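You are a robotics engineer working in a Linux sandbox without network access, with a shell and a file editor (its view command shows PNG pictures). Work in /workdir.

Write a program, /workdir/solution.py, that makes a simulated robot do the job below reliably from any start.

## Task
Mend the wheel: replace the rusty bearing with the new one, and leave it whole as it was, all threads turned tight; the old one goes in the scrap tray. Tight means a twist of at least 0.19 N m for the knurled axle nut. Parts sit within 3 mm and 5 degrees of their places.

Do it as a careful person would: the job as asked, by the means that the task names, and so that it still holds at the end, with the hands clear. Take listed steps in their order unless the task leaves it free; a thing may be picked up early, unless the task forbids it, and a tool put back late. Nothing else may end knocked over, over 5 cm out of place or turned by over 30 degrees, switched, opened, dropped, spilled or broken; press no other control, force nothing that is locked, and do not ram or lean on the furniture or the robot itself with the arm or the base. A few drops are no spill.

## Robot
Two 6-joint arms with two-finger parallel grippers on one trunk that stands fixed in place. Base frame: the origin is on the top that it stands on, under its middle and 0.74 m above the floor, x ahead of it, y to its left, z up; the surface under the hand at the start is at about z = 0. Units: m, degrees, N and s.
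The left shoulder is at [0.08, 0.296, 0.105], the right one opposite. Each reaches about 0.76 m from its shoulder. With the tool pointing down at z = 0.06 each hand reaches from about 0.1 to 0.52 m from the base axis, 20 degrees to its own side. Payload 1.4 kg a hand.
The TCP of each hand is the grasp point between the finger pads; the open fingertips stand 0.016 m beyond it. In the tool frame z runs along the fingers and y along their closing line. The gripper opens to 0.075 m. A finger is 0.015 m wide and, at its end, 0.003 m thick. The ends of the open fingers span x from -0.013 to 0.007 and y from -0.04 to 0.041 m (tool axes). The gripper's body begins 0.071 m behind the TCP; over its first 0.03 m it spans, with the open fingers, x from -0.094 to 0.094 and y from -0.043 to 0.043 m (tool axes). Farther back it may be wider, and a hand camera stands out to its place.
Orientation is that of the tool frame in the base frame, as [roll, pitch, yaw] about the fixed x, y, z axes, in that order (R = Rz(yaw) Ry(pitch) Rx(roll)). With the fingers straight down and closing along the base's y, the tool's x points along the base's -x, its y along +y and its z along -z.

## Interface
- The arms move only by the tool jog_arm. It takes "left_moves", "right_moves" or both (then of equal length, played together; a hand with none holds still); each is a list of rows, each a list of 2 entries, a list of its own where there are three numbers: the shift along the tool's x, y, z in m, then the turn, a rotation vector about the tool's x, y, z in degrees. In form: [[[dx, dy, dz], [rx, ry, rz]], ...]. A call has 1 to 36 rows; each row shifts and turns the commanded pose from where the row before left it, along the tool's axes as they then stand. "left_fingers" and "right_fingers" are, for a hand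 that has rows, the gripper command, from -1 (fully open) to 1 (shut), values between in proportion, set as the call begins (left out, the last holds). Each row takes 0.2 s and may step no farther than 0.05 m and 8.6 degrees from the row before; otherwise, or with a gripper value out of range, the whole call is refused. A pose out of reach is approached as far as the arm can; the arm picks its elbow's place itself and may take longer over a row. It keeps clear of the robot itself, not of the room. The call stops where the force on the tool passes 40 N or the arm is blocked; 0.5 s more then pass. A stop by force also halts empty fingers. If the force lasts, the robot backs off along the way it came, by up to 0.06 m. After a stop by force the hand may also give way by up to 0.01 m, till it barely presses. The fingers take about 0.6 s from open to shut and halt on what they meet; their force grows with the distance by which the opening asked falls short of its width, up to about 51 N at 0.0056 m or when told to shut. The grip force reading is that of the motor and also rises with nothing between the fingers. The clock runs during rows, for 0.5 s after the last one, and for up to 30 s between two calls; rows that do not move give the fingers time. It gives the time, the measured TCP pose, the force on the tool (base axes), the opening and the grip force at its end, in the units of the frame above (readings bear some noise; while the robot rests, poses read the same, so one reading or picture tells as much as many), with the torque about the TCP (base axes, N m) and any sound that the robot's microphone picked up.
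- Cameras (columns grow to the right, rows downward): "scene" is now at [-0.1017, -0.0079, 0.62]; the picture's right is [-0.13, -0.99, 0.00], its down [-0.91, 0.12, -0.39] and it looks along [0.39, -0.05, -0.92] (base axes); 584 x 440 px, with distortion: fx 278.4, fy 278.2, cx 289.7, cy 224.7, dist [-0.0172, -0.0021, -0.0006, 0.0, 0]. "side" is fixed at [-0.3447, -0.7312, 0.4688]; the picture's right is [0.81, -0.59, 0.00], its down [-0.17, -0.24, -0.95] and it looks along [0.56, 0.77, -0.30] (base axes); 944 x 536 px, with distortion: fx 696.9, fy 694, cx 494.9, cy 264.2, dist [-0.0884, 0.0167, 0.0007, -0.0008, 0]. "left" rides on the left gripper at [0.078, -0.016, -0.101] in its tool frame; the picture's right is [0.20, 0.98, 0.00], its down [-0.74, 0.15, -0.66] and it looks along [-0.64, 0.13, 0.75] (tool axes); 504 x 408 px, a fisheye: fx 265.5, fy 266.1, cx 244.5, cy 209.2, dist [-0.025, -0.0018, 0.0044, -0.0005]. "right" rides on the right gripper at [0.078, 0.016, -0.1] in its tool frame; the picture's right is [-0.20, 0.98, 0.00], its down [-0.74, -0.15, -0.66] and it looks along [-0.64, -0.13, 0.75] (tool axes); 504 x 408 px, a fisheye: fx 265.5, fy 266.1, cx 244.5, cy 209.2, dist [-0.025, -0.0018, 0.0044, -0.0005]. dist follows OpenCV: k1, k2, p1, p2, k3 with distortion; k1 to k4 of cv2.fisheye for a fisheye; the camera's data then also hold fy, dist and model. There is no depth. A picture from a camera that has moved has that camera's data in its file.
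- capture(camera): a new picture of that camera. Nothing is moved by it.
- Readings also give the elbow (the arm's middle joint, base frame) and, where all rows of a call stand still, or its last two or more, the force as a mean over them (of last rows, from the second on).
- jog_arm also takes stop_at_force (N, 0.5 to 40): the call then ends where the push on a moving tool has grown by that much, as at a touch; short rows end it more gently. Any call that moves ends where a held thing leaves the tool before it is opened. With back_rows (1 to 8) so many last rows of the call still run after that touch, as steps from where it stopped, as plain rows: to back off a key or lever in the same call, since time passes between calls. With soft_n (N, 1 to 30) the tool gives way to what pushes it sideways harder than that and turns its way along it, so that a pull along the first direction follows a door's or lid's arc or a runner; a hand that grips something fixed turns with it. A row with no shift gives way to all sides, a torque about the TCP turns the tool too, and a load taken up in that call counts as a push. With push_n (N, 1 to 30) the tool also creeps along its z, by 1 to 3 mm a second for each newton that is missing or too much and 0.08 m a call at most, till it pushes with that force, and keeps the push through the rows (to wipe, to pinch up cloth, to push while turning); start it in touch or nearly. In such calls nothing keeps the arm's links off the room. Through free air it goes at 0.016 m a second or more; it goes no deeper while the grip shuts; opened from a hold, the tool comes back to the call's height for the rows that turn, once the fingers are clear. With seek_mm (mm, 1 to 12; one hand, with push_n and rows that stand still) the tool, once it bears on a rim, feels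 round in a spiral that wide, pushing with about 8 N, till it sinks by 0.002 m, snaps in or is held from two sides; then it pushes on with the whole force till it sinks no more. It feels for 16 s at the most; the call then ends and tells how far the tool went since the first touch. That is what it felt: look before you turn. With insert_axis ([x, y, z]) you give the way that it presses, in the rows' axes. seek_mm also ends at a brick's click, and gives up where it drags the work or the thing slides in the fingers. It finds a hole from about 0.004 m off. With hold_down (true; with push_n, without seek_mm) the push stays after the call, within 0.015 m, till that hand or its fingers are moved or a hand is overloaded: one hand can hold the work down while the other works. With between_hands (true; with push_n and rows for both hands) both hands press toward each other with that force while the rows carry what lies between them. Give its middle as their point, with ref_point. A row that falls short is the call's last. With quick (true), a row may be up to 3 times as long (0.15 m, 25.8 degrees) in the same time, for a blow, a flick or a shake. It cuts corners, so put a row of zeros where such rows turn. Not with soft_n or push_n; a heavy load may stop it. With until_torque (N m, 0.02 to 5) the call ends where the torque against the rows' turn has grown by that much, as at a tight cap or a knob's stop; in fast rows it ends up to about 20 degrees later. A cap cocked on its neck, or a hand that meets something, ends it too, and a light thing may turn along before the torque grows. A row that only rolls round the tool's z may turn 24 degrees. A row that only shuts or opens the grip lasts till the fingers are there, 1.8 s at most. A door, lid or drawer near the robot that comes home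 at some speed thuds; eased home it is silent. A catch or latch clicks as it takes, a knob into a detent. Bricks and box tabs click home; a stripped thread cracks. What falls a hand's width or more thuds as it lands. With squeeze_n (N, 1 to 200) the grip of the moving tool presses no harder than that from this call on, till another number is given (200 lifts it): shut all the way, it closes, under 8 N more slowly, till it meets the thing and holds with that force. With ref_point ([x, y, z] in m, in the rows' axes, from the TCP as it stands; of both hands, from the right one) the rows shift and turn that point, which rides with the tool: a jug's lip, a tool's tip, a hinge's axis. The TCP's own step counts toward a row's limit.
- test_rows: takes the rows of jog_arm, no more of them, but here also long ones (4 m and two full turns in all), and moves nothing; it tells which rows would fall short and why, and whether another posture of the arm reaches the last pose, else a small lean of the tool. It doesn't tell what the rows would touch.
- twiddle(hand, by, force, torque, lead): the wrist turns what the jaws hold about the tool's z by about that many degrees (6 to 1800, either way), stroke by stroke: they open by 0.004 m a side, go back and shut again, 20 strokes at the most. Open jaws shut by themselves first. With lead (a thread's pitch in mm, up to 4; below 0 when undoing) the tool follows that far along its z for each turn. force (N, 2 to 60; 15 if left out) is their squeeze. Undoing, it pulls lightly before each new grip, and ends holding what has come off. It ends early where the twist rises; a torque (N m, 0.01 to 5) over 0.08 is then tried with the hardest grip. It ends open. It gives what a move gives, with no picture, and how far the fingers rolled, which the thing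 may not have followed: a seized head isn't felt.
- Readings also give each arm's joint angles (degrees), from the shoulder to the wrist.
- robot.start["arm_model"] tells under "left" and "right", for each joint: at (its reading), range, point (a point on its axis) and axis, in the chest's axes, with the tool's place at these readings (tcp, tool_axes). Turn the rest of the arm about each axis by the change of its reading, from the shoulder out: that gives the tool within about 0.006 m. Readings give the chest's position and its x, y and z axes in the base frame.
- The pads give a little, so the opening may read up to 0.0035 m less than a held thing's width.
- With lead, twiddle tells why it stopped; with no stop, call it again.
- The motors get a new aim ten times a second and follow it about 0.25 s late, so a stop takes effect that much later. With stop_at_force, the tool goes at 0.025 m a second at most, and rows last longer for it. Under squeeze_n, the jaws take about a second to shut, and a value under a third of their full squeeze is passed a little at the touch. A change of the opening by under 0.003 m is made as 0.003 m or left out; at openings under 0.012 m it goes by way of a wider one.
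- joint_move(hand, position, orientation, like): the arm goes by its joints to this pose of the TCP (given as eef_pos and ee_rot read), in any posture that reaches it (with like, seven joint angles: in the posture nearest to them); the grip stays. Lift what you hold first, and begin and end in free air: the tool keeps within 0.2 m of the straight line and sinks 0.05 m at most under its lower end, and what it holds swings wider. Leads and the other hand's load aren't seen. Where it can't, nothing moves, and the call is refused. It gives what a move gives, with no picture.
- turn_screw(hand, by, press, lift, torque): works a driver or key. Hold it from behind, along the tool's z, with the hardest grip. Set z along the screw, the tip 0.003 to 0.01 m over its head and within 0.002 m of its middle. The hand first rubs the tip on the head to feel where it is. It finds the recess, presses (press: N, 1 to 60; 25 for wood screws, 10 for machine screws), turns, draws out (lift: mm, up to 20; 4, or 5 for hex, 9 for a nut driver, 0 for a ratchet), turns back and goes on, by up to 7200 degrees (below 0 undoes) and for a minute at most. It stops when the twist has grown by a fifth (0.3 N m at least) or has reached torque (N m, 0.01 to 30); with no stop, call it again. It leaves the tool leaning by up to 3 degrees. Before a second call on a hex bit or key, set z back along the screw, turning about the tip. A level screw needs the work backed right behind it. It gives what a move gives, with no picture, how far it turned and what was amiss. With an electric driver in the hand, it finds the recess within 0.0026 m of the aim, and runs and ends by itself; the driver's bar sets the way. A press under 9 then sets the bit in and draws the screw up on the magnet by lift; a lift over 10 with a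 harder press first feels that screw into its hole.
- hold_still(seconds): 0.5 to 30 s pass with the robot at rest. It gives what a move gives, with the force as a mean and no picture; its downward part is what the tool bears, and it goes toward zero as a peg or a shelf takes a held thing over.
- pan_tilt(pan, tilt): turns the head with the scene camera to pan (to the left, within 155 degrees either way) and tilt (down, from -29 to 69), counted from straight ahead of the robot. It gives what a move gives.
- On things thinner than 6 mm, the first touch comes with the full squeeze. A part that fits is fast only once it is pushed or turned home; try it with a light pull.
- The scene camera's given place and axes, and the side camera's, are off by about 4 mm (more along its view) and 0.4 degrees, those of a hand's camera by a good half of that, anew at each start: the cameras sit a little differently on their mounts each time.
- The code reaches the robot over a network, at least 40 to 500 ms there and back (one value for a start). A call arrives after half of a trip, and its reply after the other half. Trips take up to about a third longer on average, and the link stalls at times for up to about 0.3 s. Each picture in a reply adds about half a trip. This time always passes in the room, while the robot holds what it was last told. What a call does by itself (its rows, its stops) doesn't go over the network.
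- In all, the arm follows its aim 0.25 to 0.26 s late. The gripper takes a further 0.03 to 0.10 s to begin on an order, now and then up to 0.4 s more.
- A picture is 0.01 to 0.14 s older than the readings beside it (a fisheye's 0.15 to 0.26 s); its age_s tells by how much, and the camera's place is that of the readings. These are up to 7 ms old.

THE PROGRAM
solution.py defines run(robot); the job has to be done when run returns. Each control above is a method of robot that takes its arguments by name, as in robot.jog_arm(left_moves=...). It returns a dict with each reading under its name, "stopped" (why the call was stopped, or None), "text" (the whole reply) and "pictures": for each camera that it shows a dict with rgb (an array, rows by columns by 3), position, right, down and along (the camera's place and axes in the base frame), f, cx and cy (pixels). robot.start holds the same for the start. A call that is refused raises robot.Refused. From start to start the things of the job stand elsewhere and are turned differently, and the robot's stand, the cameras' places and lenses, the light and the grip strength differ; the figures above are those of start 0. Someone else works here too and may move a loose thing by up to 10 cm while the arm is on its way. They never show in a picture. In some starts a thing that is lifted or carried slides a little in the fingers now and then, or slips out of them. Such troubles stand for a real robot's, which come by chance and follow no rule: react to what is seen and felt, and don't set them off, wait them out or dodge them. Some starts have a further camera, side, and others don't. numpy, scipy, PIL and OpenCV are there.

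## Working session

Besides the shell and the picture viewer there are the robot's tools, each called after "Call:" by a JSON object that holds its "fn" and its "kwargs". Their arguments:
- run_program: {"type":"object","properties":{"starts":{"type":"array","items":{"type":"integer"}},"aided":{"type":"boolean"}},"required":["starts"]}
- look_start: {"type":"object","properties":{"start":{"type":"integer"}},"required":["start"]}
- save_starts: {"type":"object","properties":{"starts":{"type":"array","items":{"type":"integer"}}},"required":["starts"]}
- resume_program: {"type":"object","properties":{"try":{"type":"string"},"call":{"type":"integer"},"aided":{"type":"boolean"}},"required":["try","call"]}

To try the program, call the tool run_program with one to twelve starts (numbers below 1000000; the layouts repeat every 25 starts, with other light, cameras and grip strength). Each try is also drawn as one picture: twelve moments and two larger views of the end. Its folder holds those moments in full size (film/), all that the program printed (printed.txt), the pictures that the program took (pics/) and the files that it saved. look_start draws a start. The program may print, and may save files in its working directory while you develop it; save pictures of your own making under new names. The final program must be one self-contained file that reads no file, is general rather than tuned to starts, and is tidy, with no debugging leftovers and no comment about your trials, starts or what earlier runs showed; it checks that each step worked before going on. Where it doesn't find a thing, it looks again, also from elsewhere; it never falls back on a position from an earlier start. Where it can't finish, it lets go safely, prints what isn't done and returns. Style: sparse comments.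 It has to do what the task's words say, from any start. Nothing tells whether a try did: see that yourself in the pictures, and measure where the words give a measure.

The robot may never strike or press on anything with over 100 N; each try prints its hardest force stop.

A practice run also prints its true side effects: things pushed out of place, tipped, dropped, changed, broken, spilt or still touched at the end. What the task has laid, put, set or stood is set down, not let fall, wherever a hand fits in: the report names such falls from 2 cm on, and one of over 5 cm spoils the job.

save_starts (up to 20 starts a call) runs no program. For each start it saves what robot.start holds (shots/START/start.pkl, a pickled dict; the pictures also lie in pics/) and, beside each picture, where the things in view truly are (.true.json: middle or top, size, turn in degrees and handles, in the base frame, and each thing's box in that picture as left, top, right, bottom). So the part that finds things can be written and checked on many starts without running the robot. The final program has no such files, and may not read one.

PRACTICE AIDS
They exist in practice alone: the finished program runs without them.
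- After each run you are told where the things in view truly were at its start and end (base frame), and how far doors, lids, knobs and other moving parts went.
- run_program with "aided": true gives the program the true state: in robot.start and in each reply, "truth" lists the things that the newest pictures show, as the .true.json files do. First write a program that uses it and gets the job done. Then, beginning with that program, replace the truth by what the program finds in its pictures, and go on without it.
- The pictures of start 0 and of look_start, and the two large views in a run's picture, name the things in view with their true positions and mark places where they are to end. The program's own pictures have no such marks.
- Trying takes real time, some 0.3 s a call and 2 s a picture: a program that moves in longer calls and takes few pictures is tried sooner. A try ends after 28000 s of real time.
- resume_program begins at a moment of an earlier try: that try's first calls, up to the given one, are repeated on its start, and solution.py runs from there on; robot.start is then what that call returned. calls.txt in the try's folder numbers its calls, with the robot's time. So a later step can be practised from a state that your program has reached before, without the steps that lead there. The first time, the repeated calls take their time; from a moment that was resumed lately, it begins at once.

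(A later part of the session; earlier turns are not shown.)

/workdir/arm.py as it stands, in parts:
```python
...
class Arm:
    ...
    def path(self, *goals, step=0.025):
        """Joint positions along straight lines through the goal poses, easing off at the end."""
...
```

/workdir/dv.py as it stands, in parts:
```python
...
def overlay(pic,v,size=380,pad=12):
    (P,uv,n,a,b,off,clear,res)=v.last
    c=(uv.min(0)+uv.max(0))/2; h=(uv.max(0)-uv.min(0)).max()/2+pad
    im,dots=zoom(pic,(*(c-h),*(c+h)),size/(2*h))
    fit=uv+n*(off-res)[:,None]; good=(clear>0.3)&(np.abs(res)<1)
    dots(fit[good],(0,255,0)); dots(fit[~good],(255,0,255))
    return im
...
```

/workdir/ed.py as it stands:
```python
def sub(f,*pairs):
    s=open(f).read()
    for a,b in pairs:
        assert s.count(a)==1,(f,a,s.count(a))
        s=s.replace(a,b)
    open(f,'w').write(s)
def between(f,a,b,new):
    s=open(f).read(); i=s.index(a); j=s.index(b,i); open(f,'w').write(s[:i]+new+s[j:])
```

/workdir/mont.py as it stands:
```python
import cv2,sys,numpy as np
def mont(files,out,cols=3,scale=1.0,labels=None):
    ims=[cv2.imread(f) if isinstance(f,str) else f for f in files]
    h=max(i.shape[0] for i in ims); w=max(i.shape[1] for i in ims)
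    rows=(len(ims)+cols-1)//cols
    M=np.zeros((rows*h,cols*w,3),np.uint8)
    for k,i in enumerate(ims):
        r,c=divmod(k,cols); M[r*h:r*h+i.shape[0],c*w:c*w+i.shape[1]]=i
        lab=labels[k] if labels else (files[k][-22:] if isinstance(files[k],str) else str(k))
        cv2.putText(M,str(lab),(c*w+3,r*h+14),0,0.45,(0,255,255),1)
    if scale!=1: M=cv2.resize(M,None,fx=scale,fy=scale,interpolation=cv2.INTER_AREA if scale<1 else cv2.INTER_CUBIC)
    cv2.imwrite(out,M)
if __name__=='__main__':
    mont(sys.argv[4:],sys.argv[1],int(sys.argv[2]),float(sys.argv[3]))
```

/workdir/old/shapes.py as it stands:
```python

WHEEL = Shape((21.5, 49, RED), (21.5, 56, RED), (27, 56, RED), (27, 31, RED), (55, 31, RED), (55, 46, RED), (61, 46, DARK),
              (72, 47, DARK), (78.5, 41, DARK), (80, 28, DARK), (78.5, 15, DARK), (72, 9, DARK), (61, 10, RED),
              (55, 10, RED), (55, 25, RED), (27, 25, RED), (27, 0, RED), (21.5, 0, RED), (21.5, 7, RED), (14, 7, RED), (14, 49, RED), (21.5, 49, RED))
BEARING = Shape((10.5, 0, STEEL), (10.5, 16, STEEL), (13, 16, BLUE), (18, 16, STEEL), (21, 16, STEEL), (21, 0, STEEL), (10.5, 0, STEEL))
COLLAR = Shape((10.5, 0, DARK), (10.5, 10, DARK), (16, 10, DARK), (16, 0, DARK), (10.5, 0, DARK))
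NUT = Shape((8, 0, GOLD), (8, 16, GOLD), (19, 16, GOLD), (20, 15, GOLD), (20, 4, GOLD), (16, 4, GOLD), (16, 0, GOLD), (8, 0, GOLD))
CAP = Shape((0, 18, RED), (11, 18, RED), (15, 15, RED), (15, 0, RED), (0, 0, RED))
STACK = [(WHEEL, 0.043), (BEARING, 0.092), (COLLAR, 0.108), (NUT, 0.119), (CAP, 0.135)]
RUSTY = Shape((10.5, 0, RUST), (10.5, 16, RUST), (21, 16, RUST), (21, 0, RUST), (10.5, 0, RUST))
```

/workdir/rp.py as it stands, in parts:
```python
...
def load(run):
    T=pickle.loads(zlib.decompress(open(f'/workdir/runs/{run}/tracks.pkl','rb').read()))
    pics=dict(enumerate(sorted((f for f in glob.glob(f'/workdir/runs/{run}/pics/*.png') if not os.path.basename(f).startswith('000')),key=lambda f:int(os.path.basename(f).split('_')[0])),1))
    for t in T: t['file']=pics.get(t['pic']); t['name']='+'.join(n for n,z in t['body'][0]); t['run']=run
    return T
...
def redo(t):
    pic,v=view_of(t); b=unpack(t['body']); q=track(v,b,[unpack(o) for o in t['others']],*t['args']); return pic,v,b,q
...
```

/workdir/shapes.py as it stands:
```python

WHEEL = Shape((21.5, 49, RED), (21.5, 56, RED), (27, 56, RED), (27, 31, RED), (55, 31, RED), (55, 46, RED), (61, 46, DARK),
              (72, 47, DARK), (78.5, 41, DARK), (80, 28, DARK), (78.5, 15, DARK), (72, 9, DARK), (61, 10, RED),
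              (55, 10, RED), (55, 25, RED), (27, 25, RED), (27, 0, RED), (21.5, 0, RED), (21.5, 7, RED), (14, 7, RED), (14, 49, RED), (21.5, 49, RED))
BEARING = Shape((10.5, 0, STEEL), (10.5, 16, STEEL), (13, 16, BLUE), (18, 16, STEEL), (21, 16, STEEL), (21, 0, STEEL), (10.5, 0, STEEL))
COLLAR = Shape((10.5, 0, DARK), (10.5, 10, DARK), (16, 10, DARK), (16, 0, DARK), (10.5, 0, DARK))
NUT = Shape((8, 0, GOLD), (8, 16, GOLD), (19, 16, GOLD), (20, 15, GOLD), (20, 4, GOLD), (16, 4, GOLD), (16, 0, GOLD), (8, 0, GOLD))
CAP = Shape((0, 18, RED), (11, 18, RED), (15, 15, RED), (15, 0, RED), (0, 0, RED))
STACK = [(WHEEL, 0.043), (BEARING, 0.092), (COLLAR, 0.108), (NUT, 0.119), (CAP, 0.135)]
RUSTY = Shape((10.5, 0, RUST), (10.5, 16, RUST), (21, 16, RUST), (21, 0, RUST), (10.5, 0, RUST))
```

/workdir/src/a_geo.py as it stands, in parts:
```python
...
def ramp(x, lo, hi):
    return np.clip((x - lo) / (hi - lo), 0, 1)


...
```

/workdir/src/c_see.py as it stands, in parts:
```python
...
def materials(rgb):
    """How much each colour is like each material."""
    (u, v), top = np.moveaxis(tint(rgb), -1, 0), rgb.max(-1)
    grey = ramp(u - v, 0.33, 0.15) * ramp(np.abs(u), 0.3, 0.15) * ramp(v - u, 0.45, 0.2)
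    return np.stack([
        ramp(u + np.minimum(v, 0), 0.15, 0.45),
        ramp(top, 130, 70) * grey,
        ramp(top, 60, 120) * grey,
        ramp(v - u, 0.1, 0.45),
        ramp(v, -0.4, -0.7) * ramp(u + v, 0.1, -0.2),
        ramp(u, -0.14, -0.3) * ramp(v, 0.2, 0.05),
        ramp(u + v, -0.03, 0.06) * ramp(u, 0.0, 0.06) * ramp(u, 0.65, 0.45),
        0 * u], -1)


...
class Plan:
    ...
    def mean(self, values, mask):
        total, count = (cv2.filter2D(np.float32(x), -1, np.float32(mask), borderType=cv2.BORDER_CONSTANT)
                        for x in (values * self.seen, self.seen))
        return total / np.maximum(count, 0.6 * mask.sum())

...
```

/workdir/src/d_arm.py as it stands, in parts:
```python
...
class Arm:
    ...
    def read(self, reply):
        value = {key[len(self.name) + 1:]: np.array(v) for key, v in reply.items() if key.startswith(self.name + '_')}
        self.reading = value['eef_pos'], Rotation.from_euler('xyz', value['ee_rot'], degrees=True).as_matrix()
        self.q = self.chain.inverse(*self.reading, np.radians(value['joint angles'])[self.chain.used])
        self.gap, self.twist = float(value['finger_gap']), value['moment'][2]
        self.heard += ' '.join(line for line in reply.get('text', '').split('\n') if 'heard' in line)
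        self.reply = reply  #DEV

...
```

```bash
cd /workdir && cat dv.py && cat > t_bad.py <<'E'
exec(open('/workdir/rp.py').read().split("if __name__")[0])
ims=[];labs=[]
name,lo,hi=sys.argv[1],float(sys.argv[2]),float(sys.argv[3])
for run in sys.argv[4:]:
    run=os.path.basename(run)
    for t in load(run):
        if t['name']==name and t['file']:
            pic,v,b,q=redo(t)
            if hasattr(v,'last') and lo<q<hi: ims.append(overlay(pic,v,300)); labs.append('%s %d q%.2f'%(run[-2:],t['pic'],q))
mont(ims[:15],'m.png',5,1,labs)
E
python3 t_bad.py collar 0.3 0.56 runs/031_*
```

```text
import pickle,json,sys,glob
for f in ('a_geo','b_parts','c_see'): exec(open(f'/workdir/src/{f}.py').read())
TRACKS=[]; trace=lambda *a:None
from mont import mont
np.set_printoptions(precision=1, suppress=True, linewidth=200)
def loadpic(base):
    base=base.replace('.png','')
    p=json.load(open(base+'.json')); p['rgb']=cv2.imread(base+'.png')[...,::-1].copy(); return p
def zoom(pic,box,k):
    x0,y0,x1,y1=box
    M=np.array([[k,0,-x0*k],[0,k,-y0*k]],float)
    im=cv2.warpAffine(np.ascontiguousarray(pic['rgb'][...,::-1]),M,(int((x1-x0)*k),int((y1-y0)*k)),flags=cv2.INTER_CUBIC)
    def dots(uv,col=(0,255,0),r=1):
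        for u in (np.asarray(uv).reshape(-1,2)-[x0,y0])*k:
            if np.all(np.abs(u)<1e4): cv2.circle(im,(int(round(u[0]*4)),int(round(u[1]*4))),int(r*4),col,-1,cv2.LINE_AA,2)
    return im,dots
def overlay(pic,v,size=380,pad=12):
    (P,uv,n,a,b,off,clear,res)=v.last
    c=(uv.min(0)+uv.max(0))/2; h=(uv.max(0)-uv.min(0)).max()/2+pad
    im,dots=zoom(pic,(*(c-h),*(c+h)),size/(2*h))
    fit=uv+n*(off-res)[:,None]; good=(clear>0.3)&(np.abs(res)<1)
    dots(fit[good],(0,255,0)); dots(fit[~good],(255,0,255))
    return im
def rpy(a): return Rotation.from_euler('xyz',a,degrees=True).as_matrix()
def things(s):
    T={}
    for f in glob.glob(f'/workdir/shots/{s}/pics/*.true.json'):
        for t in json.load(open(f))['things']:
            if 'centre' in t: T[t['name']+('0' if t['name']=='bearing' and t['centre'][2]<0.05 else '')]=t
    return T
```

View /workdir/m.png

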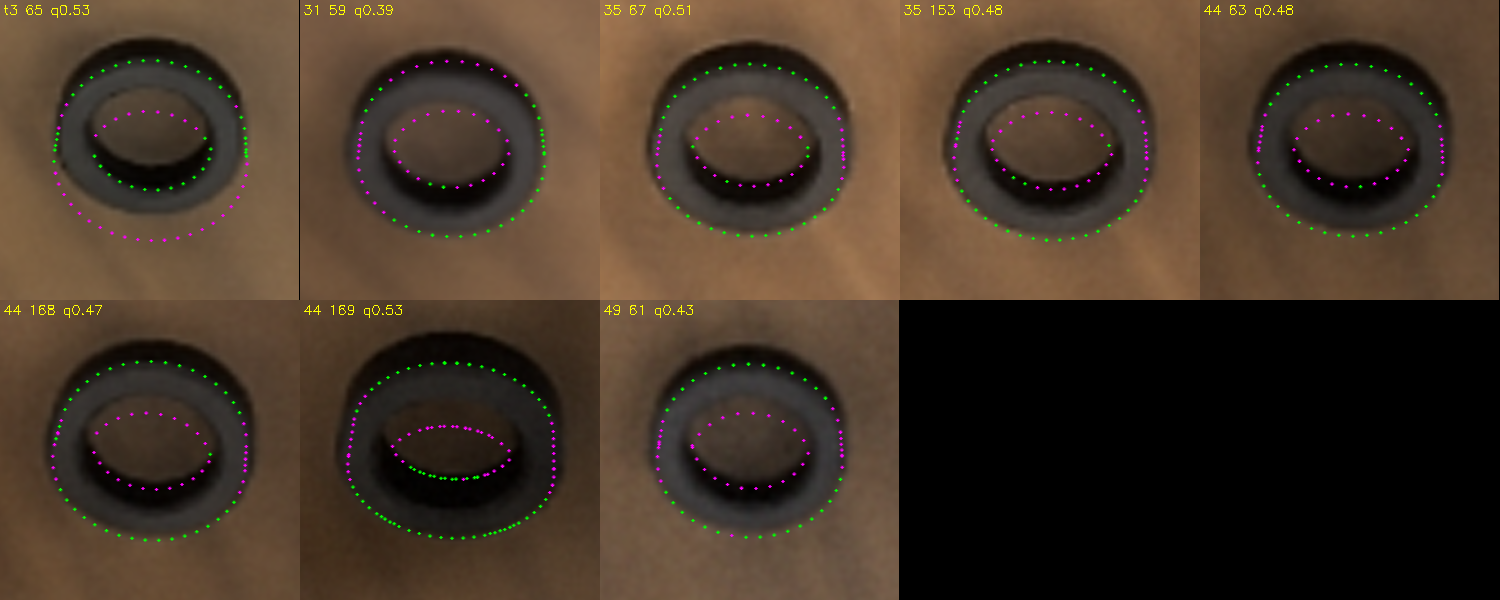

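```bash
cd /workdir && cat t_all.py && cat > t_px.py <<'E'
exec(open('/workdir/rp.py').read().split("if __name__")[0])
for run,pic_ in (('031_start44',168),('031_start44',169),('031_start35',153),('031_start3',65),('031_start49',61),('031_start31',59)):
    for t in load(run):
        if t['pic']==pic_ and t['name']=='collar':
            pic,v,b,q=redo(t); uv=v.last[1]; c=uv.mean(0).astype(int); top=int(uv[:,1].min())
            print(run,pic_,[tuple(v.rgb[y,c[0]].round().astype(int).tolist()) for y in range(top-9,top+5,2)]); break
E
python3 t_px.py
```

```text
exec(open('rp.py').read().split("if __name__")[0])
import collections
R=collections.defaultdict(list)
for r in sys.argv[1:]:
    for t in load(r):
        if not t['file']: continue
        pic,v,b,q=redo(t); b0=unpack(t['body']); n=t['name']
        where='axle' if len(t['others']) and t['args'][2]==2 else 'hold' if t['args'][1]==0.004 else 'table' if t['args'][2]==3 else 'x'
        if n.startswith('axle'): n='stack%d'%len(t['body'][0])
        R[n,where].append((q,*((b.centre-b0.centre)*1000),np.degrees(norm(b.axis-b0.axis))))
for k in sorted(R):
    a=np.array(R[k]); print('%-26s n %2d q min %.2f med %.2f'%(' '.join(k),len(a),a[:,0].min(),np.median(a[:,0])),'shift',a[:,1:].mean(0),'sd',a[:,1:].std(0))
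031_start44 168 [(79, 68, 55), (71, 62, 51), (59, 53, 46), (18, 12, 7), (12, 9, 5), (28, 29, 29), (45, 48, 52)]
031_start44 169 [(56, 48, 42), (18, 13, 8), (9, 6, 4), (11, 8, 6), (9, 6, 4), (21, 21, 23), (31, 33, 35)]
031_start35 153 [(93, 82, 69), (89, 78, 67), (83, 76, 67), (28, 22, 13), (18, 15, 10), (27, 26, 24), (48, 53, 56)]
031_start3 65 [(101, 87, 72), (97, 84, 71), (68, 59, 50), (18, 13, 6), (18, 15, 14), (42, 44, 47), (61, 64, 69)]
031_start49 61 [(83, 73, 60), (77, 67, 54), (75, 64, 56), (36, 30, 22), (12, 10, 6), (25, 27, 26), (48, 53, 55)]
031_start31 59 [(103, 90, 77), (100, 88, 74), (97, 85, 73), (87, 79, 69), (28, 22, 15), (20, 17, 15), (33, 34, 36)]
```

```bash
cd /workdir && R="031_start44 031_start35 031_start3 031_start49 031_start31 031_start13"; python3 t_all.py $R > a.txt & cd /workdir; sleep 2; python3 - <<'E'
from ed import sub
sub('src/c_see.py',("        ramp(top, 130, 70) * grey,\n","        np.maximum(ramp(top, 130, 70) * grey, ramp(top, 42, 26)),\n"))
E
R="031_start44 031_start35 031_start3 031_start49 031_start31 031_start13"; python3 t_all.py $R > b.txt; wait; diff a.txt b.txt; python3 t_bad.py collar 0.0 0.66 runs/031_*
```

```text
1c1
< cap axle                   n 12 q min 0.93 med 0.98 shift [ 0.1 -0.3 -1.1  0.3] sd [0.2 0.4 0.4 0.2]
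---
> cap axle                   n 12 q min 0.93 med 0.97 shift [-0.  -0.2 -1.   0.3] sd [0.2 0.4 0.4 0.2]
4,7c4,7
< collar axle                n 12 q min 0.77 med 0.84 shift [ 0.8 -1.4 -0.2  0.3] sd [0.2 0.4 0.6 0.1]
< collar hold                n 24 q min 0.59 med 0.73 shift [-0.  -0.7  0.2  0.7] sd [1.4 1.7 1.9 0.7]
< collar table               n 19 q min 0.39 med 0.67 shift [ 1.3  1.9 -1.5  1.3] sd [3.  3.7 6.1 1. ]
< nut axle                   n 12 q min 0.87 med 0.96 shift [ 0.4 -0.7 -0.   0.8] sd [0.4 0.7 0.4 0.3]
---
> collar axle                n 12 q min 0.73 med 0.85 shift [ 0.8 -1.3 -0.   0.3] sd [0.2 0.4 0.6 0.1]
> collar hold                n 24 q min 0.67 med 0.93 shift [-0.4 -0.6  0.9  0.6] sd [1.5 2.  2.1 0.7]
> collar table               n 19 q min 0.66 med 0.77 shift [-1.1 -1.7  3.6  0.9] sd [1.9 2.4 3.2 0.3]
> nut axle                   n 12 q min 0.88 med 0.97 shift [ 0.4 -0.8 -0.   0.8] sd [0.4 0.7 0.3 0.2]
17,24c17,24
< stack3 x                   n 33 q min 0.57 med 0.77 shift [ 0.1 -0.   0.1  0.6] sd [0.9 0.6 0.7 0.4]
< stack4 x                   n 30 q min 0.56 med 0.68 shift [-0.4  0.3 -0.   0.5] sd [0.6 0.6 0.6 0.4]
< stack5 x                   n 30 q min 0.56 med 0.67 shift [-0.1  0.2  0.1  0.5] sd [0.7 0.7 0.6 0.3]
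< stack6 x                   n 30 q min 0.68 med 0.73 shift [-0.2 -0.   0.   0.2] sd [0.8 0.5 0.4 0.2]
< stack7 x                   n 36 q min 0.70 med 0.79 shift [ 1.9 -0.6 -2.   1.4] sd [2.5 3.2 3.2 1.8]
< wheel axle                 n 12 q min 0.80 med 0.87 shift [0.  0.1 0.3 0.7] sd [0.3 0.2 0.2 0.2]
< wheel hold                 n 25 q min 0.62 med 0.73 shift [ 0.1 -0.4 -0.1  0.4] sd [0.6 0.6 1.1 0.2]
< wheel table                n 20 q min 0.48 med 0.77 shift [0.3 1.3 0.7 0.8] sd [0.5 1.1 1.7 0.5]
---
> stack3 x                   n 33 q min 0.55 med 0.74 shift [ 0.1 -0.   0.   0.7] sd [0.9 0.6 0.7 0.4]
> stack4 x                   n 30 q min 0.54 med 0.67 shift [-0.4  0.3 -0.1  0.5] sd [0.6 0.6 0.7 0.4]
> stack5 x                   n 30 q min 0.54 med 0.66 shift [-0.1  0.2  0.   0.5] sd [0.7 0.7 0.7 0.3]
> stack6 x                   n 30 q min 0.65 med 0.73 shift [-0.2 -0.   0.   0.2] sd [0.8 0.5 0.4 0.1]
> stack7 x                   n 36 q min 0.69 med 0.79 shift [ 1.9 -0.6 -2.   1.4] sd [2.5 3.2 3.2 1.8]
> wheel axle                 n 12 q min 0.73 med 0.82 shift [0.1 0.1 0.3 0.8] sd [0.3 0.2 0.2 0.2]
> wheel hold                 n 25 q min 0.62 med 0.72 shift [ 0.1 -0.4 -0.2  0.5] sd [0.6 0.6 1.1 0.2]
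> wheel table                n 20 q min 0.47 med 0.75 shift [0.3 1.3 0.7 0.8] sd [0.5 1.1 1.7 0.5]
```

View /workdir/m.png

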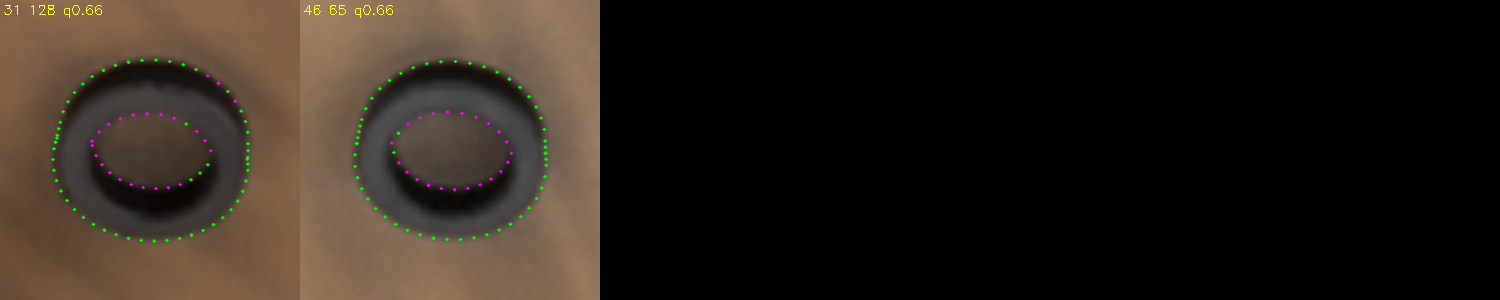

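```bash
cd /workdir && python3 - <<'E'
from ed import sub
sub('src/c_see.py',("""    return np.stack([
        ramp(u + np.minimum(v, 0), 0.15, 0.45),
        np.maximum(ramp(top, 130, 70) * grey, ramp(top, 42, 26)),
""","""    red = ramp(u + np.minimum(v, 0), 0.15, 0.45)
    return np.stack([
        red,
        np.maximum(ramp(top, 130, 70) * grey, ramp(top, 42, 26) * (1 - red)),
"""))
E
for f in $(grep -l "slipped out" runs/0*/log.txt); do echo "== $f"; grep -n "left the tool" -B3 -A9 $f | grep -v "  try" | cut -c1-130 | head -16; done; cat mkexp.py; sed -n 1,60p exp_plan.py
```

```text
== runs/027_start13/log.txt
433- 529   fit new bearing q=0.92 [-0.9 -2.5  1.3] [ 0.4 -0. ] pic 94
434- 532   fit new bearing q=0.83 [-0.1  0.5  0.2] [0.3 0.2] pic 95
435- 535   grip new bearing gap 40.5 55.7 TRUE [  27 -147    0] t0 y-108
436: 538   !! stopped in row 9 (right hand): the held thing left the tool; the commanded pose is now the measured one gap 0.0
437-new bearing: the new bearing slipped out
438- 545 route right [  20.7 -134.5  150. ] vias 0 room 54
439- 548   fit new bearing q=0.95 [0.7 1.6 1.1] [-0.1 -0.2] pic 97
440- 550 route right [ 232.1 -219.6  213. ] vias 0 room 52
== runs/027_start44/log.txt
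159- 446   fit new bearing q=0.84 [-4.8 -3.   0.2] [-0.1 -0.2] pic 87
160- 449   fit new bearing q=0.93 [0.6 1.3 0.9] [ 0.1 -0.2] pic 88
161- 453   grip new bearing gap 40.6 58.4 TRUE [114 -21   0] t0 y152
162: 456   !! stopped in row 10 (right hand): the held thing left the tool; the commanded pose is now the measured one gap 0.0
163-new bearing: the new bearing slipped out
164- 463 route right [109.1 -24.8 150. ] vias 0 room 52
165- 467   fit new bearing q=0.99 [26.3 33.1  3.7] [-0.4 -0.3] pic 90
166- 468 route right [ 232.4 -219.7  213. ] vias 0 room 52
171- 472 route right [132.5   3.4  88.8] vias 0 room 25
--
188- 504   !! stops so far: 1, the hardest at 40 N gap 60.6
189- 506   !! stops so far: 1, the hardest at 40 N gap 44.7
190- 506   grip new bearing gap 44.7 57.9 TRUE [136  12   0] t0 y146
191: 507   !! stops so far: 1, the hardest at 40 N stopped in row 3 (right hand): the held thing left the tool; the commanded pose
192-new bearing: the new bearing slipped out
193- 508   !! stops so far: 1, the hardest at 40 N gap 0.0
== runs/031_start17/log.txt
114- 395   grip outer bearing gap 51.7 57.5 TRUE [165 -50  92] t0 y-90
115- 398   settle [-0.8  0.9 -2. ] [0.2 0.3 0.1]
116- 400   grip outer bearing gap 39.8 58.4 TRUE [165 -50  92] t0 y-90
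117: 402   !! stopped in row 7 (left hand): the held thing left the tool; the commanded pose is now the measured one gap 9.7
118-outer bearing: the outer bearing slipped out
119- 408 route left [162.7 -47.7 181.1] vias 0 room 27
120- 410   fit base q=1.00 [ 0.2  0.  -0.8] [-0.  -0.2] pic 69
121- 410   on axle outer bearing q=0.62 [-0.2  0.5 92.5] seat 92.0 lean 0.3
122- 410 route left [162.7 -47.7 181.1] vias 0 room 26
123- 412   fit axle q=0.75 [ 0.4  0.1 -0.5] [0.1 0.2] pic 70
124- 412   fit base q=1.00 [ 0.1 -0.3 -0.3] [0.  0.1] pic 71
125- 412   on axle outer bearing q=0.63 [-0.2  0.5 92.6] seat 92.0 lean 0.3
126- 415   fit axle q=0.65 [0.1 0.5 0.6] [-0.  -0.1] pic 72
== runs/031_start29/log.txt
96- 347 route left [352.2 436.6  79.1] vias 1 room -23
97- 347 route left [352.2 436.6  79.1] vias 1 room -43
98- 347 route left [352.2 436.6  79.1] vias 1 room 20
99: 350   !! stopped in row 6 (left hand): the held thing left the tool; the commanded pose is now the measured one gap 0.0
100- 350   gap change 38.1 -> 0.0 40.9
101-nut: the nut slipped out
102- 354 route left [254.9 125.3 150. ] vias 0 room 33
103- 356   fit nut q=0.72 [77.7 29.7  4.5] [-0.4  0.4] pic 55
104- 356 route left [230.6 205.7 215.2] vias 0 room 31
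105-nut: the left hand cannot get to the nut
106- 361 route left [230.6 205.7 215.2] vias 0 room 111
107-nut: the left hand cannot get to the nut
108- 365 route left [230.6 205.7 215.2] vias 0 room 111
== runs/031_start44/log.txt
159- 423   fit axle q=0.75 [-1.8  0.3 -1.8] [0. 0.] pic 82
160- 426   settle [0.9 0.4 1. ] [ 0.2 -0.1  0.1]
161- 427   grip rusty bearing gap 40.0 59.2 TRUE [165 100  34] t0 y-91
162: 430   !! stopped in row 14 (right hand): the held thing left the tool; the commanded pose is now the measured one gap 19.5
163-rusty bearing: the rusty bearing slipped out
164- 436 route right [161.7  96.3 181.9] vias 0 room 28
165- 438   on axle rusty bearing q=0.94 [ 3.2 -1.6 36.4] seat 34.0 lean 0.3
166- 438 route right [161.7  96.3 181.9] vias 0 room 28
167- 439   fit axle q=0.70 [ 3.  -2.2  2.5] [-0.1  0.7] pic 85
168- 439   on axle rusty bearing q=0.97 [-0.1 -0.  35.7] seat 34.0 lean 0.4
169- 442   fit axle q=0.71 [-0.3  0.3 -0.7] [ 0.2 -0.4] pic 87
170- 445   settle [-0.   0.8  1.2] [ 0.4 -0.2  0.1]
171- 446   grip rusty bearing gap 40.5 58.5 TRUE [165 100  34] t0 y-96
== runs/031_start47/log.txt
96- 357   fit axle q=0.64 [ 0.2 -0.2  0.8] [ 0.  -0.3] pic 56
97- 360   settle [-0.7 -1.5  1.2] [-0.1  0.1 -0.3]
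98- 362   grip collar gap 30.7 57.0 TRUE [165 100 108] t0 y-90
99: 365   !! stopped in row 7 (left hand): the held thing left the tool; the commanded pose is now the measured one gap 0.0
100-collar: the collar slipped out
101- 371 route left [166.  103.7 181.3] vias 0 room 28
102- 373   fit base q=1.00 [ 0.1  0.5 -0.2] [-0.3  0.2] pic 58
103- 373   on axle collar q=0.76 [  0.5  -0.5 107.8] seat 108.0 lean 0.3
104- 373 route left [166.  103.7 181.3] vias 0 room 28
105- 375   fit axle q=0.74 [ 0.8  0.5 -0. ] [0. 0.] pic 59
106- 375   fit base q=1.00 [-0.   0.1 -0.1] [-0.1  0.3] pic 60
107- 375   on axle collar q=0.74 [  0.4  -0.3 108.1] seat 108.0 lean 0.3
108- 379   fit axle q=0.62 [-0.5 -0.3  0.2] [ 0.3 -0.3] pic 61
import sys,glob
from off import *
def plain(x):
    if isinstance(x,dict): return {k:plain(v) for k,v in x.items()}
    if isinstance(x,(tuple,list)): return [plain(v) for v in x]
    return np.round(x,4).tolist()
LAY=[]
for h in (85,95,105,115):
    for r in (0.11,0.13,0.15,0.19):
        L=layout(13); L['spare']=np.array([0.06,-0.3,0])+r*toward(h); LAY.append(((h,r),plain(L)))
src=''.join(open(f).read() for f in sorted(glob.glob('src/[a-y]_*.py')))
open('solution.py','w').write(src+open(sys.argv[1]).read().replace('__LAY__',repr(LAY)))

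DRIVES=[]; DEV={'clock':0}; TRIES=[]
def log(*a):
    if 'try' in a[0]: TRIES.append(' '.join(a))
def note(*a): pass
LAY=__LAY__
def run(robot):
    import time
    job=Job(robot); arm=job.right
    arm.anchor(); p,R=arm.pose
    arm.move((p + 0.04 * unit(arm.base - p * LEVEL) + 0.02 * UP, R), opening=WIDEST)
    job.travel(arm,arm.perch(0)); job.travel(arm,arm.perch(25,0.19))
    which=int(round(robot.start['left_eef_pos'][1],2)==0.37)
    out=[]
    for n,L in LAY[which::2]:
        job.axle,job.tray,job.leaflet=np.array(L['axle']),(np.array(L['tray'][0]),L['tray'][1]),(np.array(L['leaflet'][0]),L['leaflet'][1])
        job.place={SPARE:np.array(L['spare'])}; job.stack=[]; job.tilt={'right':-25}
        pan=round(float(np.degrees(np.arctan2(L['spare'][1],L['spare'][0]))))
        if pan!=job.pan: job.turn_head(pan)
        del TRIES[:]; t=time.process_time()
        try:
            hold,R,opening,room=job.approach(arm,SPARE); r='op %.0f tilt %.0f yaw %.0f room %.0f'%(opening*1000,tilt_of(hold),(np.degrees(np.arctan2(-R[0,1],R[1,1]))-arm.heading(L['spare'])+180)%360-180,room*1000)
        except Trouble as e: r='NONE'
        out.append('%s %s tries %d cpu %.1f %s | %s'%(n,np.round(L['spare'][:2],3),len(TRIES),time.process_time()-t,r,TRIES[-1][-20:]))
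    open('log.txt','w').write('\n'.join(out)+'\n')
```

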